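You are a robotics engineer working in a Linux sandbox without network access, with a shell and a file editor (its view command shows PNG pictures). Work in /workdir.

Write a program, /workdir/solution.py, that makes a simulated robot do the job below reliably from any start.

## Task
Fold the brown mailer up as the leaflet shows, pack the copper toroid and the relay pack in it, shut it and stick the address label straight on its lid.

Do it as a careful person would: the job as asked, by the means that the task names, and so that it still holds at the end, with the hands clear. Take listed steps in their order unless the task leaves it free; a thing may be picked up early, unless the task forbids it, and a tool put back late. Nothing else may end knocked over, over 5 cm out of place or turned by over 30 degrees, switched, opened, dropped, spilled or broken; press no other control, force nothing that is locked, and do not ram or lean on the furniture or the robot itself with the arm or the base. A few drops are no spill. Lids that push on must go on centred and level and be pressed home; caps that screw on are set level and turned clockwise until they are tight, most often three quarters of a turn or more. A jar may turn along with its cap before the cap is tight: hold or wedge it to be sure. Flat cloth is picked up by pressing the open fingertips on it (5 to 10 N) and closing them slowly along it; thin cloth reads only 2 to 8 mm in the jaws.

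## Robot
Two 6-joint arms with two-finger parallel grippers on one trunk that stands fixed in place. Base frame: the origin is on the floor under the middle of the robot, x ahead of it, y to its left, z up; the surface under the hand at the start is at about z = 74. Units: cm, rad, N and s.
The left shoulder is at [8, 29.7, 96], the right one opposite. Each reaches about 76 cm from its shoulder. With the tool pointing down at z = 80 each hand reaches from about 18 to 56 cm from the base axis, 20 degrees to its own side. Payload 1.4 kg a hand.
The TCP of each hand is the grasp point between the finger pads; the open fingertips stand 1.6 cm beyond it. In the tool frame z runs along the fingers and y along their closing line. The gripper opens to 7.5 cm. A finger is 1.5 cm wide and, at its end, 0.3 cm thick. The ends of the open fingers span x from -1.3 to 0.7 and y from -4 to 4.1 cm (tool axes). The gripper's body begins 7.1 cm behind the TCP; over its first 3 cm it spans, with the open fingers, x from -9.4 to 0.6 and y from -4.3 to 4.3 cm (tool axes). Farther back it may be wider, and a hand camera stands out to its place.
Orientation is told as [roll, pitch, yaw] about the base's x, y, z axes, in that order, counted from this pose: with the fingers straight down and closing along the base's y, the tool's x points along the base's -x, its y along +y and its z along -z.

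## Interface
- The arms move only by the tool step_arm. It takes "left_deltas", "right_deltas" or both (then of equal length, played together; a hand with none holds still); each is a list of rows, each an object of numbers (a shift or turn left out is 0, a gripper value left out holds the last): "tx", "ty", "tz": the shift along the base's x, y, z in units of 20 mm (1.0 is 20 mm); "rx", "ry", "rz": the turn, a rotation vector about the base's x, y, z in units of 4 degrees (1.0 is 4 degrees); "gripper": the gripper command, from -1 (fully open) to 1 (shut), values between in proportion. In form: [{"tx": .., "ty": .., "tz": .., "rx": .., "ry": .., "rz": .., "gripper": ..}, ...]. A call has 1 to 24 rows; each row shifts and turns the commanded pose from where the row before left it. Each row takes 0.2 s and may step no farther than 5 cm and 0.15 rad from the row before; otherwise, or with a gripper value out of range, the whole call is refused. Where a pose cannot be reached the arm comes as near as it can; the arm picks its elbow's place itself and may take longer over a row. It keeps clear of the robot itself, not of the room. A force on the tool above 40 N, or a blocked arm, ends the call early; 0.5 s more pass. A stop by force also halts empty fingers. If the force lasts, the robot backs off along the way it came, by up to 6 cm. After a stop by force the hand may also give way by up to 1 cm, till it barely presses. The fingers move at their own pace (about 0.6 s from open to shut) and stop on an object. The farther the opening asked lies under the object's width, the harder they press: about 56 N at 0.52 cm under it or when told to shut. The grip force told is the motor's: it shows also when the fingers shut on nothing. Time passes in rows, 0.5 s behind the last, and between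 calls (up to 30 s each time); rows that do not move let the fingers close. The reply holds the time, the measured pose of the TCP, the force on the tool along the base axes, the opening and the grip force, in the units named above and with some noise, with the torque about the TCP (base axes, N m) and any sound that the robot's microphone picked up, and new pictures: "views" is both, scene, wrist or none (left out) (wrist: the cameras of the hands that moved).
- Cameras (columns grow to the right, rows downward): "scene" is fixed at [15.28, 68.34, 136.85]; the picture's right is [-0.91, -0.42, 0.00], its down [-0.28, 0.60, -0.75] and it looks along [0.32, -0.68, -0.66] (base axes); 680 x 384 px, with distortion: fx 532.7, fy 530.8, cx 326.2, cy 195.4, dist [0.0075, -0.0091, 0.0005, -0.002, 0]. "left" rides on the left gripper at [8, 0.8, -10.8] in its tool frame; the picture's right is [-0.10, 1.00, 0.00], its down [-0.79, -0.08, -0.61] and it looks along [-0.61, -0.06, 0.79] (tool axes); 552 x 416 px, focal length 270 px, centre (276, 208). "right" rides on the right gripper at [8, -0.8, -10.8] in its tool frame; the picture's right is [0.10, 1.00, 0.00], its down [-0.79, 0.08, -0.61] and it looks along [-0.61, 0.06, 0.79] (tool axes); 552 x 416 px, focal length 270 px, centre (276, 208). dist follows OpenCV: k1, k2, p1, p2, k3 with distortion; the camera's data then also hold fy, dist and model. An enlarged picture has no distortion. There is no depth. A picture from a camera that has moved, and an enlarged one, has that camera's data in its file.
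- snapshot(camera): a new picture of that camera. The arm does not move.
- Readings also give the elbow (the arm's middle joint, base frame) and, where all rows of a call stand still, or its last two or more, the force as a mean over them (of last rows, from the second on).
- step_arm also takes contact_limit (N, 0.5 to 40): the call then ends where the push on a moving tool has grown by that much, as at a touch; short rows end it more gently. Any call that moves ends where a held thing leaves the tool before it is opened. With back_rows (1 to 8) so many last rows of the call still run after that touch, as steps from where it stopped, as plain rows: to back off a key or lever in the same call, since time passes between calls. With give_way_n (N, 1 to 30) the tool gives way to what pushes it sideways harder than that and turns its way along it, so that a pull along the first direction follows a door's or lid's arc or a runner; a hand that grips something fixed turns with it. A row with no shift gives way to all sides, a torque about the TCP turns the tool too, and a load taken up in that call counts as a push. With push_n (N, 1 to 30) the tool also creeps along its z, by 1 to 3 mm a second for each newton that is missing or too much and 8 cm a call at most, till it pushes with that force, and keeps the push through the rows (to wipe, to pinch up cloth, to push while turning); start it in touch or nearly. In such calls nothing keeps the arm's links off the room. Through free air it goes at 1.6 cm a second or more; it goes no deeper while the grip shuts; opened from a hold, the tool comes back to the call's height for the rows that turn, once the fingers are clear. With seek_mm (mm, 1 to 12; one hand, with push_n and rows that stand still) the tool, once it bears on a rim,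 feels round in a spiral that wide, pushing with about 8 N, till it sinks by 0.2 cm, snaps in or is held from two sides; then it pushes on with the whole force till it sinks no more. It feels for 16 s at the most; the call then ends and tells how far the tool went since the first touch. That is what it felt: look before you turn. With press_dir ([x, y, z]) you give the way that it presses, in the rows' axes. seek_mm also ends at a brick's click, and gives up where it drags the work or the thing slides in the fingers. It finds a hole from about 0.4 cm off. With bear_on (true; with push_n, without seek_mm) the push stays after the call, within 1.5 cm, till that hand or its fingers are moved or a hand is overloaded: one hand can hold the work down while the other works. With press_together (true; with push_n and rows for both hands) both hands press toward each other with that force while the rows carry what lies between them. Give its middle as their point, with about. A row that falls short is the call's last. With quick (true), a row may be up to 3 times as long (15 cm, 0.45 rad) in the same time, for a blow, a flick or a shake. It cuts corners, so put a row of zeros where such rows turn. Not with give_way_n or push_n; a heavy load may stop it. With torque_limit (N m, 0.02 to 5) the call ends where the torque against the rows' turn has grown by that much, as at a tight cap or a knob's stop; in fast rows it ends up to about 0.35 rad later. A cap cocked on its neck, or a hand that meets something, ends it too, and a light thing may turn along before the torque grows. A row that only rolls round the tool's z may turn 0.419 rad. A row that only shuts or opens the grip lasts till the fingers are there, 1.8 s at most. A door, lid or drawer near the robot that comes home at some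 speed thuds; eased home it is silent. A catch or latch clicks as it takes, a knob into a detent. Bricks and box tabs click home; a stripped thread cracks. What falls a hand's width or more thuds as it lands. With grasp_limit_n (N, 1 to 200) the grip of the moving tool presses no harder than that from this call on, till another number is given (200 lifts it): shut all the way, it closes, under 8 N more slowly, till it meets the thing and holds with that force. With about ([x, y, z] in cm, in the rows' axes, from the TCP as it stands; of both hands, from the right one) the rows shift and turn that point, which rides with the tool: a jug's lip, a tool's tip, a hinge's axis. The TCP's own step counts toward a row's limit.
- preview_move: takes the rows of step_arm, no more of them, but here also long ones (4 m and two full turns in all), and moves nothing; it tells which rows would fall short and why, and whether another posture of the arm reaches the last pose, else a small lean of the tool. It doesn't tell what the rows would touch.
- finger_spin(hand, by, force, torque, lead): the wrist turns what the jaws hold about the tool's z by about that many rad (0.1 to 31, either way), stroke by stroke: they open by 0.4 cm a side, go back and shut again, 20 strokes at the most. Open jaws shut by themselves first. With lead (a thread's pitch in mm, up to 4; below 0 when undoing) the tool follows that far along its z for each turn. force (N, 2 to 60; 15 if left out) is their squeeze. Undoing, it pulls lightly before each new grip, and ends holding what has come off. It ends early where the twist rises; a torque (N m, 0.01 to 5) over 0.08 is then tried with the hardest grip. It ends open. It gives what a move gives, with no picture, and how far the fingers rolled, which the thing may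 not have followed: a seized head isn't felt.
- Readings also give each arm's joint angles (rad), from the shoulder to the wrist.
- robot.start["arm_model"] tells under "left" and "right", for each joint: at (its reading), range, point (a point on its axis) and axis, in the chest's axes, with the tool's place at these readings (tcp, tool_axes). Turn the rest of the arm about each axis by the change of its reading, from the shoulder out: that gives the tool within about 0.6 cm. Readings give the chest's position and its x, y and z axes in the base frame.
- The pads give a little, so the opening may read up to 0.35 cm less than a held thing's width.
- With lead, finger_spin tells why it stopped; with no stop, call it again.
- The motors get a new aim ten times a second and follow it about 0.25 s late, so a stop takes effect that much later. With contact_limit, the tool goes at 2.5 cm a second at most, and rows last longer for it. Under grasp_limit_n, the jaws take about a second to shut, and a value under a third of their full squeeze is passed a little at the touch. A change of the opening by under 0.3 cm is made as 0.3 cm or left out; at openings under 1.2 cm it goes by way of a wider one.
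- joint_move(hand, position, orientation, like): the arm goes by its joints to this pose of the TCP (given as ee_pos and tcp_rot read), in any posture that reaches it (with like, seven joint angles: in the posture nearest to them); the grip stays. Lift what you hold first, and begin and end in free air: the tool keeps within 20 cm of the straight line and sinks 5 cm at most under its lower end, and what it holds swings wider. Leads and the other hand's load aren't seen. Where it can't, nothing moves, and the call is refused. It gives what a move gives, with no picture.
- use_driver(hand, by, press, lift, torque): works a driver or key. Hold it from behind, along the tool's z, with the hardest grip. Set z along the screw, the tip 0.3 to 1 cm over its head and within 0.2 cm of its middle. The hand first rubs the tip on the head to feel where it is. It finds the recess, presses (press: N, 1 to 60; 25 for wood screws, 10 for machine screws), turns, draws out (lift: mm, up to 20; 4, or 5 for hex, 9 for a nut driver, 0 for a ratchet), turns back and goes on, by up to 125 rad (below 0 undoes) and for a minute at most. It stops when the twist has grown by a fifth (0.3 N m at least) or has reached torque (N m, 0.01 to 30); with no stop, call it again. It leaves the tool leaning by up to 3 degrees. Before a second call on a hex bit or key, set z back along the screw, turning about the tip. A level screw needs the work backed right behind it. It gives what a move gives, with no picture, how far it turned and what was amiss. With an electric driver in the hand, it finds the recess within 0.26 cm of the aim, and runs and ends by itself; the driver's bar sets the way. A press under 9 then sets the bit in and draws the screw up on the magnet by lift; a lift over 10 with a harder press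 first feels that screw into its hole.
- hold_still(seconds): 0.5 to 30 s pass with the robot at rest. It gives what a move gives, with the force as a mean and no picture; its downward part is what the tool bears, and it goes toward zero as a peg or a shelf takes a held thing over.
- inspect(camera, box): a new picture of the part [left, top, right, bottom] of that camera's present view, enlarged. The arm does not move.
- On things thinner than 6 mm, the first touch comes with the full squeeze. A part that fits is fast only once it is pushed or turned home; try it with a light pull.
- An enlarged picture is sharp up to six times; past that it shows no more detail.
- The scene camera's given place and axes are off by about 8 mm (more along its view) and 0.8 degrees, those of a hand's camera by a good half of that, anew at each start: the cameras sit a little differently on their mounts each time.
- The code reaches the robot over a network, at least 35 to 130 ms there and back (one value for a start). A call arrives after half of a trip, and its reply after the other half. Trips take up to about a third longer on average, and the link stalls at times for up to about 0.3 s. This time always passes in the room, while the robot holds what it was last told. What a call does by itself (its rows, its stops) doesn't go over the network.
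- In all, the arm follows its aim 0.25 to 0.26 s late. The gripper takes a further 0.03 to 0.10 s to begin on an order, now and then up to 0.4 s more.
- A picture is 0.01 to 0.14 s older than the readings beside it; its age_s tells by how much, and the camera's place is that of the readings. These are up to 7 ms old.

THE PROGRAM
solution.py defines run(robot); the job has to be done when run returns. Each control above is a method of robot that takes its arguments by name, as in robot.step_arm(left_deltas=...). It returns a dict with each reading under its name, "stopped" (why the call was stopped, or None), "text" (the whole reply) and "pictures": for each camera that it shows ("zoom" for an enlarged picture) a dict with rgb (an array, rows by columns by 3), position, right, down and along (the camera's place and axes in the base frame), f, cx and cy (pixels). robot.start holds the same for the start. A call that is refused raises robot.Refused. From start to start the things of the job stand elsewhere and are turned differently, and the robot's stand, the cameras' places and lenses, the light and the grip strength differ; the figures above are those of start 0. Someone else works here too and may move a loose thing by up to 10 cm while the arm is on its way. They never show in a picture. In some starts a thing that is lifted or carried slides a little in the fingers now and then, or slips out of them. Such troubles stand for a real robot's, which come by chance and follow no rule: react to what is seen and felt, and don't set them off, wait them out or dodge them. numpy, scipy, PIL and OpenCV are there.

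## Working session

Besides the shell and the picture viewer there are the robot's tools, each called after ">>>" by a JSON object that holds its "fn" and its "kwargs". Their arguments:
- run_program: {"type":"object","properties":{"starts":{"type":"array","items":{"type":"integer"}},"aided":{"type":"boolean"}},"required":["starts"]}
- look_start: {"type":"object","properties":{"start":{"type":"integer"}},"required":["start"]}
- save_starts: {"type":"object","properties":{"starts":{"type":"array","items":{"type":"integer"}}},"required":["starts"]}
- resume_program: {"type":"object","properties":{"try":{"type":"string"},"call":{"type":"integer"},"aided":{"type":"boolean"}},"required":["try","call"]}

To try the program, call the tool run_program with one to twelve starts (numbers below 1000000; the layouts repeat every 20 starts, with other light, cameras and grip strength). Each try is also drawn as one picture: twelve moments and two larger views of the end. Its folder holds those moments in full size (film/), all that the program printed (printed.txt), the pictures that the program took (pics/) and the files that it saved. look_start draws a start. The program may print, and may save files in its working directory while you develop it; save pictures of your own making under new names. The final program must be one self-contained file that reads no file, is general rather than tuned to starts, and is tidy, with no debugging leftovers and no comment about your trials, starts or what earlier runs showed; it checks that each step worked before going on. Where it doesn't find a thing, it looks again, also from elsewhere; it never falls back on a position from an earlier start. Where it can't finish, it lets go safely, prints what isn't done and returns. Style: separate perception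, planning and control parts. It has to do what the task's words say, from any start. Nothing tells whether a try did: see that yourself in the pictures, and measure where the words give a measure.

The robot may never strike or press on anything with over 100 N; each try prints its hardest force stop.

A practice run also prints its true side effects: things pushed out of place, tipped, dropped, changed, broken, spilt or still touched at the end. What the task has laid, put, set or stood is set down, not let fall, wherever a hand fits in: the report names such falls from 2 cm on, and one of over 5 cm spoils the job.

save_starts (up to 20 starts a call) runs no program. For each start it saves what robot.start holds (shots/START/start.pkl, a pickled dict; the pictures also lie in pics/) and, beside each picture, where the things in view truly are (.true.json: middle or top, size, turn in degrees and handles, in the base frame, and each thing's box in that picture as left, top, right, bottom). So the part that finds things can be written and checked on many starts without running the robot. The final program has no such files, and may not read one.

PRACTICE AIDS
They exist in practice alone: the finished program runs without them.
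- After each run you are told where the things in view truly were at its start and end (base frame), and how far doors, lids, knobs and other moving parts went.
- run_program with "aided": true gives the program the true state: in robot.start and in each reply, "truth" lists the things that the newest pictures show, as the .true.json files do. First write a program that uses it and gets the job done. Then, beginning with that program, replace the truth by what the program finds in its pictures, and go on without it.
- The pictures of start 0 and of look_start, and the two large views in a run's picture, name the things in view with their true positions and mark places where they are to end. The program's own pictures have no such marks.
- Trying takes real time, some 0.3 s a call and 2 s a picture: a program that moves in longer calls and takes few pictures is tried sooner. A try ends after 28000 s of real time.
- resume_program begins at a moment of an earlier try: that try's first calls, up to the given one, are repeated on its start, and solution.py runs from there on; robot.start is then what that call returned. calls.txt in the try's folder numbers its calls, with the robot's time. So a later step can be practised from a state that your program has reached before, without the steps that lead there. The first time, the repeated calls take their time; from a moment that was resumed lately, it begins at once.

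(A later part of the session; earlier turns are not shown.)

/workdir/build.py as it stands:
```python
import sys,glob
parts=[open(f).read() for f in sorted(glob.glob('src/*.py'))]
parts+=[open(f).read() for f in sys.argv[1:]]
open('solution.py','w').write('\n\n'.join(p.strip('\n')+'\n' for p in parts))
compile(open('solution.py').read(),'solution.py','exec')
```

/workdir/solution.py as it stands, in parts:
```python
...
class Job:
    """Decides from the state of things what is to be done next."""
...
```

```bash
cd /workdir && cat > exp/p2.py <<'E'
PEEK|={'pressed','left','rolled','pinched','curled','tilted','under'}
Job.MOST_TRIES=5
E
python3 build.py exp/live.py exp/p2.py && python3 -c "import solution" && wc solution.py && cat exp/live.py && tail -3 vj1.txt
```

```text
  3411  20791 179370 solution.py
import pickle,time,os,traceback
np.set_printoptions(precision=2,suppress=True,linewidth=200)
AL=lambda n:n.replace(' wall top',' top').replace(' lid wing',' wing').replace(' wall','').replace(' flap','')
AB=lambda n:''.join(w[0] for w in n.replace('wing','g').split()) if ' ' in n else n
FR=lambda f:None if f is None else np.r_[f[:2,3],deg(yaw_of(f))].round(1)
T0=time.time()
import builtins
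def print(*a,**k):
    with open("out.txt","a") as f: builtins.print(*a,file=f)
class Spy:
    def __init__(s,robot,n=0): s.r=robot; s.n=n; s.start=robot.start; s.Refused=robot.Refused; s.truth={}; s.fresh={}; s.t=0; s.eat(robot.start)
    def eat(s,r):
        s.fresh.update({t['name'].replace('brown mailer ',''):t for t in (r.get('truth') or [])}); s.truth.update(s.fresh); s.t=r.get('time',s.t)
    def __getattr__(s,name):
        def f(**k):
            s.n+=1; r=getattr(s.r,name)(**k)
            if name not in('snapshot','inspect'): s.fresh={}
            s.eat(r)
            if 'left_ee_pos' in r and name!='snapshot':
                open('log.txt','a').write('%d %.1f %s '%(s.n,r['time'],''.join(h[0]+str(len(k[h+'_deltas'])) for h in HANDS if h+'_deltas' in k) or name)+' | '.join('%s w%.2f f%s'%(r[h+'_ee_pos'],r[h+'_grip_width'],r[h+'_wrist_force']) for h in HANDS)+'\n')
            for l in r['text'].split('\n'):
                if name not in('inspect','snapshot') and l.strip() and not l.startswith(('time','left_','right_','chest','truth','picture','stops so far','left joints','right joints')): print('   [%d] %s'%(s.n,l[:110]))
            return r
        return f
def overlay(belief,p,name,polys=()):
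    im=cv2.cvtColor(p.rgb,cv2.COLOR_RGB2BGR).copy(); poses=Model(belief.box,belief.angles).poses
    for c in [apply(t,c[3]) for t,c in zip(poses,PANELS.values())]+list(polys):
        cv2.polylines(im,[np.clip(p.project(c)*16,-1e5,1e5).astype('i4')],True,(0,255,0),1,cv2.LINE_AA,4)
    cv2.imwrite(name+'.jpg',im)
def compare(w,tag):
    fr=w.rig.robot.fresh; T={AL(n):t['now'] for n,t in fr.items() if 'now' in t}; m=fr.get('brown mailer'); A=w.belief.angles; b=FR(w.belief.box)
    s='  %s[%d] box %s'%(tag,w.rig.robot.n,b)
    if m: s+=' err %s%s'%(np.r_[b[:2]-m['centre'][:2],(b[2]-m['yaw']+180)%360-180].round(1),' TILT %s'%m['tilt'] if m['tilt'] else '')
    if T: s+=' '+' '.join('%s=%d/%d%s'%(AB(n),T[n],deg(A[n]),'!!'*int(abs(T[n]-deg(A[n]))>5)) for n in HINGES if n in T and (abs(T[n]-deg(A[n]))>2.5 or (tag=='obs' and abs(T[n])>3 and n not in w.locked)))
    else: s+=' '+' '.join('%s=%d'%(AB(n),deg(A[n])) for n in HINGES if tag=='obs' and abs(A[n])>.05 and n not in w.locked)
    print(s,flush=True)
def keep(w,pics,before,tag,**more):
    n=w.rig.robot.n
    pickle.dump(dict(pics=[{k:v for k,v in p.__dict__.items() if k not in('smooth','warmth','colours')} for p in pics],mean=before.mean,cov=before.cov,truth=dict(w.rig.robot.fresh),**more),open('k%03d_%s.pkl'%(n,tag),'wb'))
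    for p in pics: overlay(w.belief,p,'s%03d_%s_%s'%(n,tag,p.source))
def hook(cls,name):
    def deco(f):
        old=getattr(cls,name); setattr(cls,name,lambda s,*a,**k:f(old,s,*a,**k))
    return deco
PICS=[]; PEEK=set()
@hook(Rig,'picture')
def _(old,s,*a):
    p=old(s,*a); PICS.append(p); return p
@hook(Watcher,'look')
def _(old,s,*hands):
    PICS.clear(); b=s.belief.copy()
    try: old(s,*hands)
    finally: compare(s,'look'); keep(s,PICS,b,'look')
@hook(Watcher,'observe')
def _(old,s,hinges=()):
    PICS.clear(); b=s.belief.copy(); old(s,hinges); compare(s,'obs'); keep(s,PICS,b,'obs',hinges=hinges,locked=set(s.locked))
@hook(Watcher,'survey')
def _(old,s):
    PICS.clear()
    try: old(s)
    finally: keep(s,PICS,s.belief,'survey')
    compare(s,'survey'); print('   edge',s.table.edge,'label',FR(s.label),[(i.name,FR(f)) for i,f in s.places.items()])
@hook(Watcher,'sight_item')
def _(old,s,item,hand):
    PICS.clear(); r=old(s,item,hand); t=s.rig.robot.fresh.get(item.name,{}); print('  item',item.name,r,FR(s.places[item]),t.get('centre'),t.get('yaw')); keep(s,PICS,s.belief,'item'); return r
@hook(Watcher,'contents')
def _(old,s):
    PICS.clear(); r=old(s); fr=s.rig.robot.fresh; print('  contents',[i.name for i in r],[(apply(inv(s.belief.box),fr[i.name]['centre']),fr[i.name]['tilt']) for i in ITEMS if i.name in fr]); keep(s,PICS,s.belief,'contents'); return r
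@hook(Watcher,'sight_label')
def _(old,s,hand,frame,*a,**k):
    PICS.clear(); r=old(s,hand,frame,*a,**k); t=s.rig.robot.fresh.get('address label',{})
    print('  label',hand,None if r is None else np.r_[r[:3,3],deg(yaw_of(r))],t.get('centre'),t.get('yaw'),t.get('tilt')); keep(s,PICS,s.belief,'label',frame=frame)
    for p in PICS: overlay(s.belief,p,'s%03d_label_%s'%(s.rig.robot.n,p.source),[apply(frame if r is None else r,LABEL_HALF*np.array([[1,1,0],[1,-1,0],[-1,-1,0],[-1,1,0]]))])
    return r
def snap(w,tag):
    p=w.close_up('scene',apply(w.belief.box,np.array([(u,v,z) for u in(-16,16) for v in(-9,12) for z in(0,12)])))
    if p is not None: cv2.imwrite('s%03d_%s.jpg'%(w.rig.robot.n,tag.replace(' ','_')),p.rgb[...,::-1])
    return ' '.join('%s=%d'%(AB(AL(n)),t['now']) for n,t in w.rig.robot.fresh.items() if 'now' in t and abs(t['now'])>3 and AL(n) not in w.locked)
BOTH=set()
def note(s,tag,hand,**v):
    if tag in BOTH:
        PICS.clear(); ps=[s.rig.picture(h) for h in HANDS]; keep(s.watcher,ps,s.belief,tag,hand=hand)
    a=s.arms[hand]; B=inv(s.belief.box); r=s.rig.reply
    print('     %s[%d] %s tip %s w %.2f f %s'%(tag,s.rig.robot.n,hand[0],apply(B@a.tool,FINGERTIP).round(1),a.opening,r[hand+'_wrist_force']),' '.join('%s %s'%(k,np.round(x,1)) for k,x in v.items()),snap(s.watcher,tag) if tag in PEEK else '',flush=True)
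Bench.note=note
@hook(Bench,'back_off')
def _(old,s):
    print('     trouble:',snap(s.watcher,'trouble'),[l.name for l in traceback.extract_tb(__import__('sys').exc_info()[2])][1:]); old(s)
@hook(Job,'move')
def _(old,s,goal):
    print('  move',FR(s.belief.box),'->',FR(goal)); old(s,goal)
def save(job,name):
    rig,w=job.rig,job.watcher
    pickle.dump(dict(n=rig.robot.n,start={k:v for k,v in rig.robot.start.items()},mean=job.belief.mean,cov=job.belief.cov,reply={k:v for k,v in rig.reply.items() if k!='pictures'},
      arms={h:{k:v for k,v in a.__dict__.items() if k not in('belief','kinematics')} for h,a in rig.arms.items()},table=w.table.__dict__,places={i.name:f for i,f in w.places.items()},label=w.label,locked=w.locked,
      job={k:v for k,v in job.__dict__.items() if k not in('rig','belief','room','watcher','bench','handling','peel','layout')},layout=job.layout and job.layout.__dict__),open(name,'wb'))
def restore(robot,path):
    st=pickle.load(open(path,'rb')); spy=Spy(robot,st['n']); spy.start=st['start']; job=Job(spy); w=job.watcher
    job.belief.mean,job.belief.cov=st['mean'],st['cov']; job.rig.reply=st['reply']; job.__dict__.update(st['job'])
    if st.get('layout'): job.layout=Layout.__new__(Layout); job.layout.__dict__.update(st['layout'])
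    for h,a in job.rig.arms.items(): a.__dict__.update(st['arms'][h])
    tb=Table.__new__(Table); tb.__dict__.update(st['table']); job.room.things['table']=tb; w.note_label(st['label']); w.locked=st['locked']
    for i in ITEMS:
        if i.name in st['places']: w.note_item(i,st['places'][i.name])
    return job
STOP=[]; CAP=[2400]
@hook(Job,'next_task')
def _(old,s):
    t=old(s); save(s,'cp%03d.pkl'%s.rig.robot.n); print('TASK',t and t[0],'call',s.rig.robot.n,'t %.0f'%s.rig.robot.t,'real %.0f cpu %.0f'%(time.time()-T0,time.process_time()),flush=True)
    return None if t and (t[0] in STOP or time.time()-T0>CAP[0]) else t
real_run=run
FROM=[None]
def run(robot):
    try:
        if robot.start['time']>1: resume(robot,*FROM)
        else: real_run(Spy(robot))
    except Exception: print('CRASH',traceback.format_exc()[-1500:])
def resume(robot,tr,n,retry=True):
    job=restore(robot,'/workdir/runs/%s/cp%03d.pkl'%(tr,n))
    try: job.work(); print('DONE')
    except Trouble as t: print('Not done:',t); job.bench.back_off()
    job.rig.travel(**{h:rest_pose(h) for h in HANDS})
133_start91 L11 [20. -0. -96.] park cl S[33  3 -92] pinch fold tilt56/48 t l C[38  3 -92] rbe lbe lfe rfe roll roll pack rl pack cl rw lw t C[38 -9 -83] shut (81s) S[38 -3 -83] peelr DONE 101s
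133_start95 L15 [35. -10. -90.] park rl park cl pinch fold tilt56/57 t l rbe lbe C[38  0 -92] lfe rfe roll roll pack rl pack cl rw lw t shut S[38 -3 -83] peelr DONE 16s
133_start97 L17 [32.  3. -98.] park cl S[38  6 -92] pinch fold tilt56/57 t l rbe lbe lfe rfe roll C[38  3 -92] roll pack rl pack cl rw lw t shut peelr DONE 10s
```

```bash
cd /workdir && cat src/60_job.py src/50_folding.py
```

```text
# ---------------------------------------------------------------- the job


class Job:
    """Decides from the state of things what is to be done next."""

    MOST_TRIES = 6

    def __init__(self, robot):
        self.rig = Rig(robot)
        self.belief, self.room = self.rig.belief, self.rig.room
        self.watcher = Watcher(self.rig)
        self.bench = Bench(self.rig, self.watcher)
        self.handling = Handling(self.bench)
        self.tries, self.done, self.parked, self.layout = collections.Counter(), set(), set(), None
        self.moving = []  # the hinges that the present task may move
        self.misses, self.front_was = 0, -90.0  # tries that have not raised the front wall, and its angle before the last
        self.unchecked = False  # whether an item has been handled since the last look into the mailer
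        self.peel = None  # the plan by which the label was taken, while it is in the fingers

    def angle(self, name):
        return deg(self.belief.angles[name])

    @property
    def handy(self):
        """Whether the front wall can be gripped."""
        return self.angle("front") > 55 and self.angle("lid") < 66

    def short(self, name, wanted, enough):
        """Whether a panel needs more folding; after some tries a smaller angle will do."""
        return self.angle(name) < (wanted if self.tries[name] < 3 else enough)

    def next_task(self):
        """The next task's name, what does it, and the hinges that it may move; None when all is done."""
        open_sides = [side for side in ("right", "left") if side + " outer" not in self.watcher.locked]
        if "calibration" not in self.done:
            return "calibration", self.calibrate, []
        if "clearing" not in self.done:
            return "clearing", self.clear_the_way, []
        if len(open_sides) == 2 and self.short("front", 62, 55):
            return "front", self.fold_front, ["front"]
        if len(open_sides) == 2 and ("back" not in self.done or self.angle("back") < 50):
            return "back", self.fold_back, ["back", "lid"]
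        for side, end in [(side, "back") for side in open_sides] + [(side, "front") for side in open_sides[::-1]]:
            name = f"{side} {end} ear"
            if self.short(name, 82, 77):
                return name, functools.partial(self.fold_ear, side, end), [end, name]
        if open_sides and self.angle("back") < (81 if self.tries["uprighting"] < 2 else 0):
            return "uprighting", self.upright_back, ["back"]
        if open_sides:
            return "rolling", functools.partial(self.roll, open_sides), ["back"]
        if self.unchecked:
            return "contents", self.check_contents, []
        for item in ITEMS:
            if item.name not in self.done:
                return item.name, functools.partial(self.pack, item), []
        if self.angle("lid") < 40:
            for side in ("right", "left"):
                if self.short(side + " wing", 82, 79):
                    return side + " wing", functools.partial(self.fold_wing, side), ["lid", side + " wing"]
            if self.short("tuck", 50, 42):
                return "tuck", self.fold_tuck, ["lid", "tuck"]
        if self.angle("lid") < 66:
            return "lid", self.shut, ["lid", "tuck"]
        if self.short("lid", 86, 78):
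            return "lid", self.press_lid, ["lid"]
        if "label" not in self.done:
            return "label", self.stick_label, ["lid"]
        if "smoothing" not in self.done:
            return "smoothing", self.smooth_label, ["lid"]
        return None

    def work(self):
        """Carries out one task after the other, and looks after each what it has achieved."""
        while (task := self.next_task()) is not None:
            name, action, self.moving = task
            self.tries[name] += 1
            if self.tries[name] > self.MOST_TRIES + {"front": 20, "back": 4}.get(name, 0):
                raise Trouble(f"{name}: it did not work out in several tries")
            try:
                action()
                self.bench.release(*HANDS)
                self.room.caution = 0.0
            except Trouble as trouble:
                print(f"{name}: {trouble}")
                self.bench.back_off()
            self.review(self.moving)

    def review(self, hinges):
        """Measures the mailer anew; tries again if that fails."""
        for _ in range(2):
            try:
                return self.watcher.observe(hinges)
            except Trouble as trouble:
                print(f"looking: {trouble}")
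                self.bench.back_off()
        return self.watcher.observe(hinges)

    def prepare(self, planner):
        """A planner's plan for the mailer where it lies; first moves it if there is none, or if it lies awkwardly."""
        goal, home = None, self.layout.home
        for moves in range(10):
            box = self.belief.box
            plan, cost = planner(box), awkwardness(box, home)
            if plan is not None and (cost < 4 or moves > 4 or not self.handy):
                return plan
            goal = best_frame(self.room, home, self.belief.angles, planner) if goal is None else goal
            if plan is not None and (goal is None or cost < awkwardness(goal, home) + 4):
                return planner(box)
            if goal is None:
                break
            self.move(goal)
        raise Trouble("there is no room for the hands")

    def stroke(self, ways):
        """The first of some ways to work on a panel that there is room for, once the mailer lies well."""
        return self.prepare(lambda frame: fitting(self.room, frame, ways(self.belief.angles), self.belief.angles))

    def move(self, goal):
        angles = self.belief.angles
        path = plan_slide(self.room, self.belief.box, goal, angles)
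        carry = Carry(self.room, path, angles) if self.handy else None
        if carry is not None and len(carry.path) > 1:
            self.bench.carry(carry)
        else:
            self.bench.slide(Slide(self.room, path, angles))
        self.review(["front"] if self.angle("front") > 5 else [])

    def calibrate(self):
        self.watcher.calibrate()
        self.done.add("calibration")

    def clear_the_way(self):
        """Chooses where the mailer is to be folded, and moves an item that is in the way or hard to reach from there."""
        for item in set(ITEMS) - set(self.watcher.places):
            self.watcher.search_item(item)
        self.layout = self.layout or Layout(self.room, self.belief.box)
        for item, place in self.watcher.places.items():
            planner = functools.partial(plan_parking, self.room, item, kept_clear=self.layout.covered)
            if item.name not in self.parked and not self.layout.suits(self.room, item, place) and planner(place) is not None:
                self.handling.transfer(item, planner, False)
                self.tries["clearing"] = 0
                return self.parked.add(item.name)
        self.done.add("clearing")

    def fold_front(self):
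        self.misses += self.angle("front") < self.front_was + 4
        self.front_was = self.angle("front")
        hands = HANDS if (self.belief.box[1, 3] > -2) == (self.misses // 3 % 2 == 0) else HANDS[::-1]
        fold, *pinch = self.stroke(functools.partial(front_wall_raisings, hands)).chosen
        self.bench.pinch(*pinch, self.misses) if pinch else self.bench.fold_over(fold)

    def fold_back(self):
        wall = self.angle("back")
        if wall < 9:
            self.bench.tilt_base(self.stroke(base_tilts))
        elif wall < 58:
            self.bench.push(self.stroke(lambda angles: itertools.chain(back_wall_pushes(angles, 132), back_wall_pushes(angles, 85) if wall < 25 else ())))
        else:
            self.bench.push(self.stroke(wall_creases), 20)
            self.done.add("back")

    def fold_ear(self, side, end):
        if end == "back":
            self.bench.push(self.stroke(functools.partial(back_ear_pushes, side)), 2)
        else:
            self.bench.swing(self.stroke(functools.partial(front_ear_swings, side)), 2)

    def upright_back(self):
        self.bench.push(self.stroke(back_wall_uprightings), 10)

    def roll(self, sides):
        plan = self.stroke(functools.partial(rolls, sides))
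        self.moving += family(plan.hand + " outer")
        self.bench.roll(plan)

    def pack(self, item):
        planner = lambda place, box: plan_packing(self.room, item, place, box, self.belief.angles)
        if item not in self.watcher.places:
            self.watcher.search_item(item)
        self.prepare(lambda box: planner(self.watcher.places[item], box))
        self.unchecked = True
        self.handling.transfer(item, lambda place: planner(place, self.belief.box), True)
        self.watcher.forget_item(item)

    def check_contents(self):
        inside = self.watcher.contents()
        for item in inside:
            self.watcher.forget_item(item)
        self.done = self.done - {item.name for item in ITEMS} | {item.name for item in inside}
        self.unchecked, self.tries["contents"] = False, 0

    def fold_wing(self, side):
        self.bench.swing(self.stroke(functools.partial(wing_swings, side)), 25)

    def fold_tuck(self):
        self.bench.swing(self.stroke(tuck_swings), 25)

    def shut(self):
        self.bench.shut(self.stroke(shuttings))

    def press_lid(self):
        self.bench.press_lid(*self.prepare(lambda box: lid_press(self.room, box, (0, -2), 13)))

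    def stick_label(self):
        if self.peel is None:
            self.watcher.find_label_again()
            takers = [peel for peel in peels() if peel.can_take(self.room, self.watcher.label)]
            plan = self.prepare(lambda box: next((peel for peel in takers if peel.can_lay(self.room, box, self.belief.angles)), None))
            self.handling.peel(plan)
            self.peel = plan
        frame = self.handling.hover(self.peel)
        if frame is None:
            self.peel = None
            raise Trouble("the fingers did not get the label")
        self.handling.lay(self.peel, frame)
        self.watcher.label_on_lid()
        self.done.add("label")

    def smooth_label(self):
        self.handling.smooth(self.watcher.label_on_lid())
        self.done.add("smoothing")


def run(robot):
    job = Job(robot)
    try:
        job.watcher.find_mounts()
        job.watcher.survey()
        job.work()
        print("The mailer is folded, packed, shut and labelled.")
    except Trouble as trouble:
        print(f"Not done: {trouble}")
        job.bench.back_off()
    with contextlib.suppress(Trouble):
        job.rig.travel(**{hand: rest_pose(hand) for hand in HANDS})
# ---------------------------------------------------------------- control: working on the card


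class Bench:
    """Both hands at work on the mailer."""

    def __init__(self, rig, watcher):
        self.rig, self.belief, self.room, self.arms = rig, rig.belief, rig.room, rig.arms
        self.watcher, self.holding = watcher, {}

    def play(self, frame, options=None, **paths):
        self.rig.play({hand: [step.within(frame) for step in path] for hand, path in paths.items()}, **options or {})

    def slide(self, plan):
        """Slides the mailer along a path under the fingertips."""
        self.rig.travel(dict.fromkeys(HANDS, 0), **{hand: raised(tools[0], 3) for hand, tools in plan.tools.items()})
        self.rig.settle(*HANDS, within=0.25, tries=2)
        self.watcher.look(*HANDS)
        self.rig.play({hand: [Step(raised(tools[0], z)) for z in (2, 1.1)] + touch_down(tools[0], plan.PRESS) for hand, tools in plan.tools.items()})
        tips = lambda: np.array([apply(self.arms[hand].tool, FINGERTIP) for hand in HANDS]) * [1, 1, 0]
        held, more = apply(inv(self.belief.box), tips()), np.zeros((2, 3))
        pull = lambda way: plan.PRESS * (plan.DRAG * way / max(np.linalg.norm(way), 0.5) - Z)
        self.rig.play({hand: [Step(b, force=pull((b - a)[:3, 3])) for a, b in zip(tools, tools[1:])] for hand, tools in plan.tools.items()})
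        for _ in range(3):
            lags = apply(plan.path[-1], held) - tips()
            self.note("slid", "left", lags=lags[:, :2].ravel(), right=self.rig.reply["right_wrist_force"])
            if np.linalg.norm(lags, axis=1).max() < 0.6:
                break
            more = more * (np.sum(more * lags, 1, keepdims=True) > 0) + np.clip(lags, -0.8, 0.8)
            self.rig.play({hand: [Step(plan.tools[hand][-1], force=pull(lag) + extra)] * 2 for hand, lag, extra in zip(HANDS, lags, more)})
        (u, v, _), (x, y, _) = held[1] - held[0], np.diff(tips(), axis=0)[0]
        turn = math.atan2(y, x) - math.atan2(v, u)
        self.belief.put(level(*(tips().mean(0) - rot(Z * turn) @ held.mean(0))[:2], turn), 0.8, 4)
        self.let_go(HANDS, 3)

    def carry(self, plan):
        """Slides the mailer along a path by its front wall."""
        hand, grip = plan.hand, plan.grip
        self.take_hold(hand, grip, **{OTHER[hand]: rest_pose(OTHER[hand])})
        self.rig.play({hand: [Step(frame @ grip.tool) for frame in plan.path[1:]]})
        self.rig.settle(hand, within=0.2, tries=2)
        self.belief.put(plan.path[-1], 0.6, 3)
        self.holding[hand] = (plan.path[-1], grip)
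        self.release(hand)

    def tip(self, hand, frame, own=(0, 0, TIP)):
        """Where a point of the tool is, in the mailer's frame."""
        return apply(inv(frame) @ self.arms[hand].tool, own)

    def stand_on(self, hand, frame, start, at, press):
        """Touches down gently; returns the press to ask for so that the force read comes to the wanted one."""
        gentle = press - 7
        self.play(frame, **{hand: touch_down(start, gentle, at)})
        return float(np.clip(press + gentle - self.rig.reply[hand + "_wrist_force"][2], gentle, press + 2))

    def pinch(self, plan, attempt):
        """Shuts the fingers of one hand on a panel's edge, from try to try a little differently, and raises it."""
        hand, name, other = plan.hand, plan.edge.name, OTHER[plan.hand]
        self.rig.travel({hand: OPEN}, **{hand: self.belief.box @ raised(plan.start(), 3.5), other: rest_pose(other)})
        self.watcher.look(hand)
        frame, angle = self.belief.box, self.belief.angles[name] * (self.belief.angles[name] > rad(4))
        start, at = plan.start(angle, attempt), plan.standing if angle else plan.middle
        self.rig.go(speed=1, **{hand: frame @ raised(start, 0.7 + plan.edge.length * math.sin(angle))})
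        self.rig.settle(hand, within=0.1)
        if angle:
            self.rig.go(speed=0.5, **{hand: frame @ raised(start, 0.7)})
        press = self.stand_on(hand, frame, start, at, plan.TRIES[attempt % len(plan.TRIES)][2])
        self.play(frame, plan.SQUEEZE, **{hand: [Step(start, 6.0, -Z * press, at)] * 5})
        path = plan.rolling(start, plan.FIRST_ROLL * np.arange(1, 5) / 4, press + 2)
        self.play(frame, plan.SQUEEZE, **{hand: path})
        self.note("catch", hand, attempt=attempt, press=press, squeeze=self.rig.reply[hand + "_finger_force"])
< truncated lines 308-318 >
...and, frame, last):
        self.play(frame, **{hand: [Step(last.target, width, last.force * share, last.at)
                                   for width, share in ((last.width, 0.6), (OPEN, 0.5), (OPEN, 0.4), (OPEN, 0))]})
        self.play(frame, dict(grasp_limit_n=200), **{hand: [Step(raised(last.target, z)) for z in (0.5, 1.5, 3)]})
        self.belief.nudged(0.5, 2)

    def fold_over(self, plan, end=143, dwell=8):
        """Pushes a raised panel over to an angle, so that its crease takes a set."""
        hand, holder, edge, frame = plan.hand, OTHER[plan.hand], plan.edge, self.belief.box
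        start = self.belief.angles[edge.name]
        depth = min(plan.DEPTH, edge.length * math.sin(start) - 0.4)
        self.rig.travel(dict.fromkeys(HANDS, 0), **{hand: frame @ plan.tool(start, -1.5, 1.0), holder: frame @ plan.hold.approach})
        path = [Step(plan.tool(start, depth * k, beyond)) for k, beyond in ((0, 0.9), (1, 0.9), (1, 0.7), (1, 0.4), (1, 0.1))]
        path += [Step(plan.tool(start, depth), force=-edge.out * push) for push in (1.5, 3)]
        self.play(frame, **{hand: path, holder: plan.hold.taking()})
        self.holding[holder] = (frame, plan.hold)
        angles = np.r_[np.arange(deg(start) + 5, 55, 5), np.arange(max(60, deg(start) + 5), end, 9), end]
        extra = 0.0
        for part in np.split(angles, np.searchsorted(angles, [65, 100, 130])):
            path = [Step(plan.tool(rad(a), depth), force=edge.direction(rad(a + 90)) * edge.moment / (edge.length - depth)
                         - edge.out * (np.interp(a, [30, 70], [3, 0]) + extra * math.sin(rad(a))) - Z * np.interp(a, [140, 175], [0, 5]))
                    for a in part]
            if path:
                self.play(frame, **{hand: path})
                lag = self.tip(hand, frame, plan.corner) - apply(path[-1].target, plan.corner)
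                extra += 1.5 * (lag @ edge.out) * (part[-1] > 80)
                self.note("at", hand, angle=part[-1], lag=lag)
        self.rig.robot.hold_still(seconds=dwell)
        path = [Step(plan.tool(rad(a), depth)) for a in np.arange(end - 14, 75, -14)]
        self.play(frame, **{hand: path + [Step(pose(edge.out * 0.5 * k + Z * 0.9 * k) @ path[-1].target) for k in (1, 2, 3)]})
        self.belief.nudged(0.2, 1)
        self.belief.expect(edge.name, 0.56 * end, 7)

    def take_hold(self, holder, hold, widths=None, **goals):
        """Brings the holding hand to its hold, unless it is there already; the other hand goes to its goal."""
        widths = dict(widths or {})
        there = holder in self.holding and gap(self.holding[holder][1].tool, hold.tool)[0] < 0.1
        self.release(*goals, *[] if there else [holder])
        if not there:
            widths[holder], goals[holder] = hold.width, self.belief.box @ hold.approach
        if goals:
            self.rig.travel(widths, **goals)
        if not there:
            self.rig.settle(holder, within=0.15, tries=2)
            self.watcher.look(holder)
            self.take_down(holder, hold)
        if OTHER[holder] in widths:
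            self.rig.settle(OTHER[holder], within=0.25, tries=2)
            self.watcher.look(OTHER[holder])

    def take_down(self, holder, hold):
        """Takes the holding hand from its approach to its hold."""
        self.holding[holder] = (self.belief.box, hold)
        self.play(self.belief.box, **{holder: hold.taking()})
        self.belief.nudged(0.2, 1.5)
        if isinstance(hold, FrontGrip):
            self.belief.expect("front", 89, 2)

    def release(self, *hands):
        """Takes these hands off the mailer, if they hold it."""
        held = {hand: self.holding.pop(hand) for hand in hands if hand in self.holding}
        for part in (lambda hold: hold.loosening(), lambda hold: hold.leaving()):
            paths = {hand: [step.within(frame) for step in part(hold)] for hand, (frame, hold) in held.items() if part(hold)}
            if paths:
                self.rig.play(paths)
        for _, hold in held.values():
            if isinstance(hold, FrontGrip) and not self.watcher.locked:
                self.belief.expect("front", deg(hold.wall), 4)

    def reach_in(self, plan):
        first = plan.stages[0]
        self.play(self.belief.box, **{plan.hand: [Step(plan.drawn_back(first, share)) for share in (0.75, 0.5, 0.3, 0.15, 0, 0)]})

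    def push(self, plan, dwell=0):
        first = plan.stages[0]
        self.take_hold(OTHER[plan.hand], plan.hold, {plan.hand: first.width}, **{plan.hand: self.belief.box @ plan.drawn_back(first)})
        self.reach_in(plan)
        self.sweep(plan)
        self.come_back(plan, dwell)

    def swing(self, plan, dwell):
        """Creases a panel by gripping it and turning it about its hinge."""
        hand, (first, gripped) = plan.hand, plan.stages[:2]
        self.take_hold(OTHER[hand], plan.hold, {hand: first.width}, **{hand: self.belief.box @ plan.drawn_back(first)})
        self.reach_in(plan)
        self.play(self.belief.box, **{hand: [plan.step(gripped)] * 4})
        self.note("gripped", hand)
        if self.arms[hand].opening < 0.1:
            raise Trouble(f"the fingers missed the {plan.panel}")
        self.sweep(plan, 1, feedback=plan.panel.endswith("wing"))
        self.come_back(plan, dwell)
        self.release(OTHER[hand])
        self.belief.nudged(0.5, 2)

    def roll(self, plan):
        """Raises a side wall, rolls its strip over the ears and presses the tab home."""
        side, holder, s = plan.hand, OTHER[plan.hand], SIDES[plan.hand]
        axes = plan.stages[0].axes
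        under = lambda out, height=0.0: placed(axes, vec(s * (19.2 + out), -2.6, 0.9 + height), tip_corner(axes, -Z))
        self.take_hold(holder, plan.hold, {side: 0}, **{side: self.belief.box @ under(3.5, 2)})
        frame, grip = self.belief.box, self.holding[holder][1]
        own = lambda steps: [step.within(inv(frame) @ self.holding[holder][0]) for step in steps]
        self.play(frame, **{holder: own(grip.rocking((1.5, 3.5, 5.5, 7.5, 9, 9))),
                            side: [Step(under(3.5, height)) for height in (1.5, 1, 0.6, 0.3, 0.1, 0)]})
        self.rig.settle(*HANDS, within=0.15, tries=2)
        self.play(frame, **{side: [Step(under(out)) for out in (2.6, 1.7, 0.8, 0)]})
        self.note("under", side)
        self.play(frame, **{holder: own(grip.rocking((7.5, 5.5, 3.5, 1.5, 0)) + [Step(grip.tool, force=grip.force)]),
                            side: [plan.step(stage) for stage in plan.between(*plan.stages[:2], 0.7)]})
        self.sweep(plan, 1, feedback=False)
        self.note("curled", side)
        self.belief.nudged(0.4, 1.5)
        self.seat_tab(side, frame, plan.stages[-1].axes)
        for part in ("outer", "top", "inner", "front ear", "back ear"):
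            self.belief.expect(f"{side} {part}", 89.5, 1)
            self.watcher.locked.add(f"{side} {part}")
        self.belief.expect("front", 88, 3)

    def seat_tab(self, side, frame, axes):
        """Squeezes a rolled wall and strokes it downward until its tab clicks."""
        astride, clicks = lambda z: placed(axes, vec(SIDES[side] * 8.4, 0, z), (0, 0, TIP)), self.rig.clicks
        self.play(frame, **{side: [Step(astride(1.6), 1.7)] * 2 + [Step(astride(1.9), 0)] * 4})
        for squeeze in (6, 7.5, 10, 12):
            self.play(frame, dict(grasp_limit_n=squeeze), **{side: [Step(astride(1.9), 0)] * 6})
            self.note("light", side)
            if self.arms[side].opening < 0.6:
                break
            self.play(frame, **{side: [Step(astride(z), 0, -Z * squeeze * k) for z, k in ((1.6, 0.3), (1.3, 0.6), (1, 0.9), (0.7, 1.2), (0.7, 1.2))]})
            self.note("stroked", side)
            self.play(frame, dict(grasp_limit_n=200), **{side: [Step(astride(1.2), 0)] + [Step(astride(1.2), 1.6)] * 3})
            if self.rig.clicks > clicks:
                break
            self.play(frame, **{side: [Step(astride(1.9), 1.6)] * 2 + [Step(astride(1.9), 0)] * 4})
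        self.play(frame, dict(grasp_limit_n=200), **{side: [Step(astride(1.4) @ pose(-Z * back), 3) for back in (0, 0, 1, 3, 5, 7)]})
        if self.rig.clicks == clicks:
            raise Trouble(f"the {side} wall's tab did not click")

    def shut(self, plan):
        """Leads the creased tuck in behind the front wall and presses the lid down."""
        hand, holder = plan.hand, OTHER[plan.hand]
        self.take_hold(holder, plan.hold, {hand: plan.WIDE}, **{hand: self.belief.box @ plan.approach})
        frame = self.belief.box
        try:
            self.play(frame, **{hand: plan.bending})
            self.note("wedged", hand)
            self.keep_to(hand, frame, plan.leaning)
            self.note("leaned", hand)
            self.release(holder)
            self.keep_to(hand, frame, plan.leading)
            self.note("led", hand)
            self.play(frame, **{hand: plan.pressing})
            self.note("pressed", hand)
            if self.tip(hand, frame, plan.pressing[-1].at)[2] > HEIGHT + 1.1:
                raise Trouble("the lid did not go down")
            self.rig.robot.hold_still(seconds=30)
            for name in ("lid", "tuck", "left wing", "right wing"):
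                self.belief.expect(name, 90, 3)
        finally:
            self.belief.nudged(0.5, 2)
            self.let_go([hand], 3, OPEN)
            self.rig.rise(hand, TABLE_Z + 19)

    def press_lid(self, hand, hold):
        """Holds the lid down until its crease has taken a set."""
        self.rig.travel({hand: 0}, **{hand: self.belief.box @ raised(hold.tool, 4.5), OTHER[hand]: rest_pose(OTHER[hand])})
        self.play(self.belief.box, **{hand: [Step(raised(hold.tool, z), force=-Z * 3) for z in (3.5, 2.7, 2, 1.5)] + hold.taking()})
        self.rig.robot.hold_still(seconds=30)
        self.note("pressed", hand)
        self.play(self.belief.box, **{hand: hold.leaving()})
        self.belief.expect("lid", 87, 4)

    def keep_to(self, hand, frame, path):
        """Plays a path bit by bit, pushing the harder the farther the fingers trail it."""
        more = np.zeros(3)
        for first in range(0, len(path), 2):
            part = path[first:first + 2]
            for _ in range(4):
                self.play(frame, **{hand: [Step(step.target, step.width, step.force + more, step.at) for step in part]})
                part = part[-1:]
                lag = apply(part[0].target, part[0].at) - self.tip(hand, frame, part[0].at)
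                more = more + Push.GAIN * lag
                if np.linalg.norm(lag) < 0.25:
                    break
            self.note("kept", hand, lag=lag, more=more)
            if np.linalg.norm(lag) > 0.9:
                raise Trouble("something is in the hand's way")

    def tilt_base(self, plan):
        """Creases the flat back wall so far that a finger gets under the tuck."""
        hand, holder = plan.hand, OTHER[plan.hand]
        self.take_hold(hand, plan.grip, {holder: 0}, **{holder: self.belief.box @ plan.hold.approach})
        frame, grip = self.holding[hand]
        self.take_down(holder, plan.hold)
        self.play(frame, **{hand: grip.lifting(np.linspace(0, plan.tilt, 14)[1:])})
        self.rig.robot.hold_still(seconds=8)
        self.note("tilted", hand)
        self.play(frame, **{hand: grip.lifting(np.linspace(plan.tilt, 24, 7)[1:])})
        self.release(holder)
        self.play(frame, **{hand: grip.lifting(np.linspace(24, 0, 7)[1:])})
        self.belief.expect("back", 22, 8)
        self.belief.nudged(0.4, 2)

    def act(self, plan, stages, more=np.zeros(3), then=()):
        """Takes the working hand through these stages of a push, and the holding hand along if it has to tilt the mailer."""
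        paths = {plan.hand: [step.within(self.belief.box) for step in [plan.step(stage, more) for stage in stages] + list(then)]}
        if "tilt" in stages[0].angles:
            frame, grip = self.holding[OTHER[plan.hand]]
            paths[OTHER[plan.hand]] = [step.within(frame) for step in grip.lifting([stage.angles["tilt"] for stage in stages])]
        self.rig.play(paths)

    def sweep(self, plan, first=0, feedback=True):
        """Carries out a push from one of its stages on; the holding hand stays down."""
        hand, frame = plan.hand, self.belief.box
        more = np.zeros(3)
        for a, b in zip(plan.stages[first:], plan.stages[first + 1:]):
            stages = plan.between(a, b)
            for _ in range(1 + plan.CORRECTIONS):
                self.act(plan, stages, more)
                lag = apply(plan.step(b).target, plan.tip(b)) - self.tip(hand, frame, plan.tip(b))
                more, stages = more + plan.GAIN * feedback * lag, [b]
                more *= min(1.0, 5 / (np.linalg.norm(more) + 1e-9))
                if (abs(lag @ plan.normal(b)) < 0.45 and np.linalg.norm(lag) < 0.8) or not feedback:
                    break
            self.note("at", hand, angles=np.array(list(b.angles.values())), lag=lag, more=more)

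    def come_back(self, plan, dwell):
        """Lets the crease take its set, and follows the panel back."""
        hand, frame = plan.hand, self.belief.box
        if dwell:
            self.rig.robot.hold_still(seconds=dwell)
        self.note("pushed", hand)
        stages = plan.stages[-1:] + plan.returns
        self.act(plan, [stage for a, b in zip(stages, stages[1:]) for stage in plan.between(a, b, 2.0)])
        self.play(frame, **{hand: [Step(plan.drawn_back(stages[-1], share)) for share in (0, 0.2, 0.5, 1)]})
        self.belief.nudged(0.2, 1)
        for name, angle in stages[-1].angles.items():
            if name in HINGES and abs(rad(angle) - self.belief.angles[name]) > rad(3):
                self.belief.expect(name, angle, 8)

    def let_go(self, hands, height, width=None):
        goals = {hand: self.arms[hand].goal for hand in hands}
        self.rig.play({hand: [Step(goal, force=-Z * press) for press in (4, 0)] + [Step(raised(goal, z), width) for z in (0.5, 1.5, height)]
                       for hand, goal in goals.items()})

    def back_off(self):
        """After trouble: lets go of whatever the hands hold or press on, and draws them back."""
        card = cKDTree(apply(self.belief.box, mailer_points(self.belief.angles)))
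        for hand in sorted(HANDS, key=lambda hand: hand in self.holding):
            arm = self.arms[hand]
            try:
                if hand in self.holding:
                    self.release(hand)
                elif card.query(apply(arm.tool, FINGERTIP))[0] < 3 or apply(arm.tool, FINGERTIP)[2] < TABLE_Z + 3:
                    width = min(max(arm.opening + 1.5, 2.5), OPEN)
                    self.rig.play({hand: [Step(arm.tool @ pose(-Z * back), width) for back in (0, 0.3, 1, 2.5, 4, 5.5)]}, grasp_limit_n=200)
                self.rig.grip(hand, arm.width)
            except Trouble:
                self.rig.reset_command(hand)
        self.belief.nudged(0.8, 4)

    def note(self, *_, **__):
        pass
```

>>> {"fn": "run_program", "kwargs": {"starts": [100,101,103,104,105,106,107,111,113,134,115,117], "aided": true}}

```text
start 100: the program ran to its end; ended at 445 s after 234 calls; force stops 0; side effects: order front is still touched; picture: runs/134_start100/film.png
truly, at the start (base frame, cm): brown mailer middle [30.8, 9.6, 74.1], turned -117.0 degrees; copper toroid middle [30.2, 29.4, 74.8], turned 84.0 degrees; brown mailer inside top [31.1, 9.4, 74.3], turned -117.0 degrees; relay pack middle [48.2, 26.7, 74.8], turned -68.0 degrees; address label middle [40.0, -22.6, 81.6], turned -54.0 degrees; brown mailer right outer wall middle [25.6, -0.8, 74.1], turned to -0.0 degrees (shut 90.0, open 0.0); brown mailer right wall top middle [24.2, -3.6, 74.1], turned to -0.0 degrees (shut 90.0, open 0.0); brown mailer right back ear middle [32.6, -3.0, 74.1], turned to 0.0 degrees (shut 90.0, open 0.0); brown mailer right inner wall middle [22.8, -6.4, 74.1], turned to -0.0 degrees (shut 90.0, open 0.0); brown mailer right front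 ear middle [19.7, 3.5, 74.1], turned to -0.0 degrees (shut 90.0, open 0.0); brown mailer right lid wing middle [39.4, -5.6, 74.1], turned to 0.0 degrees (shut 90.0, open 0.0); brown mailer back wall middle [37.4, 6.3, 74.1], turned to -0.0 degrees (shut 90.0, open 0.0); brown mailer front wall middle [24.2, 12.9, 74.1], turned to 0.0 degrees (shut 90.0, open 0.0); brown mailer lid middle [43.8, 3.1, 74.1], turned to -0.0 degrees (shut 90.0, open 0.0); brown mailer left front ear middle [29.0, 22.1, 74.1], turned to -0.0 degrees (shut 90.0, open 0.0); brown mailer left outer wall middle [36.0, 20.0, 74.1], turned to -0.0 degrees (shut 90.0, open 0.0)
truly, at the end (base frame, cm): brown mailer middle [42.0, 33.8, 83.6], turned -15.0 degrees; copper toroid middle [26.5, 40.4, 74.8], turned 26.0 degrees; brown mailer inside top [42.2, 34.2, 83.7], turned -15.0 degrees; relay pack middle [38.8, 43.0, 74.8], turned 2.0 degrees; address label middle [40.0, -22.6, 81.6], turned -54.0 degrees; brown mailer left front ear middle [33.8, 31.1, 91.8], turned to -0.5 degrees (shut 90.0, open 0.0); brown mailer front wall middle [42.5, 28.8, 86.6], turned to 77.3 degrees (shut 90.0, open 0.0); brown mailer left outer wall middle [32.4, 36.4, 89.7], turned to 0.5 degrees (shut 90.0, open 0.0); brown mailer left wall top middle [29.9, 37.1, 91.3], turned to -0.1 degrees (shut 90.0, open 0.0); brown mailer left inner wall middle [27.4, 37.8, 92.9], turned to 0.1 degrees (shut 90.0, open 0.0); brown mailer left back ear middle [35.3, 43.0, 89.1], turned to 0.2 degrees (shut 90.0, open 0.0); brown mailer back wall middle [44.0, 40.8, 83.7], turned to 22.3 degrees (shut 90.0, open 0.0); brown mailer right front ear middle [51.0, 26.4, 81.0], turned to -2.4 degrees (shut 90.0, open 0.0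); brown mailer left lid wing middle [38.7, 49.4, 90.2], turned to 0.1 degrees (shut 90.0, open 0.0); label feeder middle [44.6, -19.2, 77.7], turned -54.0 degrees; brown mailer right outer wall middle [51.7, 31.2, 77.7], turned to 3.1 degrees (shut 90.0, open 0.0)
truly, parts that move: brown mailer right outer wall turns from 90 (shut) to 0 (open) degrees: -0 at the start, -0 to 3.4 on the way, 3.1 at the end; brown mailer right wall top turns from 90 (shut) to 0 (open) degrees: -0 at the start, -0 to -0 on the way, -0 at the end; brown mailer right back ear turns from 90 (shut) to 0 (open) degrees: 0 at the start, 0 to 0.7 on the way, 0.7 at the end; brown mailer right inner wall turns from 90 (shut) to 0 (open) degrees: -0 at the start, -0 to -0 on the way, -0 at the end; brown mailer right front ear turns from 90 (shut) to 0 (open) degrees: -0 at the start, -8.3 to 0.1 on the way, -2.4 at the end; brown mailer right lid wing turns from 90 (shut) to 0 (open) degrees: 0 at the start, 0 to 0.5 on the way, 0.5 at the end; brown mailer back wall turns from 90 (shut) to 0 (open) degrees: -0 at the start, -0.1 to 46.9 on the way, 22.3 at the end; brown mailer front wall turns from 90 (shut) to 0 (open) degrees: 0 at the start, 0 to 138.8 on the way, 77.3 at the end

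start 101: the program ran to its end; ended at 533 s after 289 calls; force stops 0; side effects: order front is still touched; picture: runs/134_start101/film.png
truly, at the start (base frame, cm): brown mailer middle [36.0, -9.8, 74.1], turned 124.0 degrees; copper toroid middle [37.2, 8.5, 74.8], turned -155.0 degrees; brown mailer inside top [35.7, -10.0, 74.3], turned 124.0 degrees; relay pack middle [46.8, 29.0, 74.8], turned 97.0 degrees; address label middle [36.9, -48.6, 81.6], turned -89.0 degrees; brown mailer right inner wall middle [26.0, 4.9, 74.1], turned to 0.0 degrees (shut 90.0, open 0.0); brown mailer right wall top middle [27.7, 2.4, 74.1], turned to -0.0 degrees (shut 90.0, open 0.0); brown mailer left back ear middle [36.0, -22.5, 74.1], turned to 0.0 degrees (shut 90.0, open 0.0); brown mailer right outer wall middle [29.5, -0.2, 74.1], turned to -0.0 degrees (shut 90.0, open 0.0); brown mailer left lid wing middle [29.5, -26.0, 74.1], turned to 0.0 degrees (shut 90.0, open 0.0); brown mailer back wall middle [30.0, -13.9, 74.1], turned to -0.0 degrees (shut 90.0, open 0.0); brown mailer right front ear middle [36.1, 2.9, 74.1], turned to -0.0 degrees (shut 90.0, open 0.0); brown mailer left outer wall middle [42.6, -19.4, 74.1], turned to -0.0 degrees (shut 90.0, open 0.0); brown mailer lid middle [24.0, -18.0, 74.1], turned to -0.0 degrees (shut 90.0, open 0.0); brown mailer right back ear middle [24.2, -5.2, 74.1], turned to 0.0 degrees (shut 90.0, open 0.0); brown mailer left wall top middle [44.4, -22.0, 74.1], turned to -0.0 degrees (shut 90.0, open 0.0)
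truly, at the end (base frame, cm): brown mailer middle [39.4, -34.8, 85.9], turned -166.0 degrees; copper toroid middle [34.9, 34.3, 74.8], turned -118.0 degrees; brown mailer inside top [39.5, -35.2, 86.0], turned -166.0 degrees; relay pack middle [46.8, 29.0, 74.8], turned 97.0 degrees; address label middle [36.9, -48.6, 81.6], turned -89.0 degrees; brown mailer right front ear middle [32.2, -31.8, 94.9], turned to -0.9 degrees (shut 90.0, open 0.0); brown mailer front wall middle [40.1, -29.8, 88.4], turned to 80.5 degrees (shut 90.0, open 0.0); brown mailer right outer wall middle [30.6, -37.1, 93.3], turned to 0.1 degrees (shut 90.0, open 0.0); brown mailer right back ear middle [33.5, -43.6, 92.8], turned to 0.6 degrees (shut 90.0, open 0.0); brown mailer right inner wall middle [26.0, -38.3, 97.2], turned to -0.0 degrees (shut 90.0, open 0.0); brown mailer back wall middle [41.4, -41.8, 86.2], turned to 22.2 degrees (shut 90.0, open 0.0); brown mailer left front ear middle [47.9, -27.7, 81.7], turned to -2.6 degrees (shut 90.0, open 0.0); brown mailer left outer wall middle [48.2, -32.6, 78.7], turned to 3.2 degrees (shut 90.0, open 0.0); brown mailer right lid wing middle [37.1, -49.9, 93.9], turned to 0.6 degrees (shut 90.0, open 0.0); brown mailer lid middle [44.4, -48.1, 87.8], turned to 0.3 degrees (shut 90.0, open 0.0); brown mailer left back ear middle [49.2, -39.6, 79.6], turned to 0.6 degrees (shut 90.0, open 0.0)
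truly, parts that move: brown mailer right inner wall turns from 90 (shut) to 0 (open) degrees: 0 at the start, 0 to 0 on the way, -0 at the end; brown mailer right wall top turns from 90 (shut) to 0 (open) degrees: -0 at the start, -0 to -0 on the way, -0 at the end; brown mailer left back ear turns from 90 (shut) to 0 (open) degrees: 0 at the start, 0 to 0.8 on the way, 0.6 at the end; brown mailer right outer wall turns from 90 (shut) to 0 (open) degrees: -0 at the start, -0 to 2.8 on the way, 0.1 at the end; brown mailer left lid wing turns from 90 (shut) to 0 (open) degrees: 0 at the start, 0 to 0.5 on the way, 0.5 at the end; brown mailer back wall turns from 90 (shut) to 0 (open) degrees: -0 at the start, -0.1 to 46 on the way, 22.2 at the end; brown mailer right front ear turns from 90 (shut) to 0 (open) degrees: -0 at the start, -3.8 to 1 on the way, -0.9 at the end; brown mailer left outer wall turns from 90 (shut) to 0 (open) degrees: -0 at the start, -0 to 3.4 on the way, 3.2 at the end

start 103: the program ran to its end; ended at 425 s after 224 calls; force stops 0; side effects: order front is still touched; picture: runs/134_start103/film.png
truly, at the start (base frame, cm): brown mailer middle [33.1, -7.2, 74.1], turned -93.0 degrees; copper toroid middle [49.9, 7.8, 74.8], turned 71.0 degrees; brown mailer inside top [33.5, -7.2, 74.3], turned -93.0 degrees; relay pack middle [60.4, 19.8, 74.8], turned -178.0 degrees; address label middle [42.9, -42.1, 81.6], turned -123.0 degrees; brown mailer left inner wall middle [34.1, 10.6, 74.1], turned to -0.0 degrees (shut 90.0, open 0.0); brown mailer left wall top middle [33.9, 7.5, 74.1], turned to -0.0 degrees (shut 90.0, open 0.0); brown mailer left outer wall middle [33.7, 4.4, 74.1], turned to -0.0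 degrees (shut 90.0, open 0.0); brown mailer left front ear middle [26.5, 3.6, 74.1], turned to -0.0 degrees (shut 90.0, open 0.0); brown mailer left back ear middle [40.9, 2.8, 74.1], turned to 0.0 degrees (shut 90.0, open 0.0); brown mailer right wall top middle [32.4, -22.0, 74.1], turned to -0.0 degrees (shut 90.0, open 0.0); brown mailer right inner wall middle [32.2, -25.0, 74.1], turned to 0.0 degrees (shut 90.0, open 0.0); brown mailer right outer wall middle [32.5, -18.9, 74.1], turned to -0.0 degrees (shut 90.0, open 0.0); brown mailer right front ear middle [25.4, -17.3, 74.1], turned to -0.0 degrees (shut 90.0, open 0.0); brown mailer right back ear middle [39.8, -18.0, 74.1], turned to 0.0 degrees (shut 90.0, open 0.0); brown mailer left lid wing middle [48.1, 1.7, 74.1], turned to 0.0 degrees (shut 90.0, open 0.0)
truly, at the end (base frame, cm): brown mailer middle [40.4, 33.4, 85.1], turned -15.0 degrees; brown mailer inside top [40.6, 33.7, 85.2], turned -15.0 degrees; relay pack middle [60.4, 19.8, 74.8], turned -178.0 degrees; address label middle [42.9, -42.1, 81.6], turned -123.0 degrees; brown mailer left front ear middle [33.1, 30.4, 93.8], turned to -0.7 degrees (shut 90.0, open 0.0); brown mailer front wall middle [41.0, 28.3, 87.3], turned to 83.7 degrees (shut 90.0, open 0.0); brown mailer left outer wall middle [31.7, 35.7, 92.4], turned to 0.2 degrees (shut 90.0, open 0.0); brown mailer back wall middle [42.6, 40.3, 85.6], turned to 18.7 degrees (shut 90.0, open 0.0); brown mailer right front ear middle [48.7, 26.2, 80.6], turned to -2.9 degrees (shut 90.0, open 0.0); brown mailer right outer wall middle [49.2, 31.0, 77.8], turned to 3.3 degrees (shut 90.0, open 0.0); brown mailer lid middle [45.7, 46.6, 87.2], turned to 0.3 degrees (shut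 90.0, open 0.0); brown mailer right back ear middle [50.4, 38.0, 78.9], turned to 0.9 degrees (shut 90.0, open 0.0); brown mailer right wall top middle [51.7, 30.4, 76.0], turned to 9.6 degrees (shut 90.0, open 0.0); label feeder middle [47.6, -45.3, 77.7], turned -123.0 degrees; brown mailer right lid wing middle [52.9, 44.6, 81.1], turned to 0.6 degrees (shut 90.0, open 0.0); brown mailer right inner wall middle [54.5, 29.7, 75.1], turned to 8.5 degrees (shut 90.0, open 0.0)
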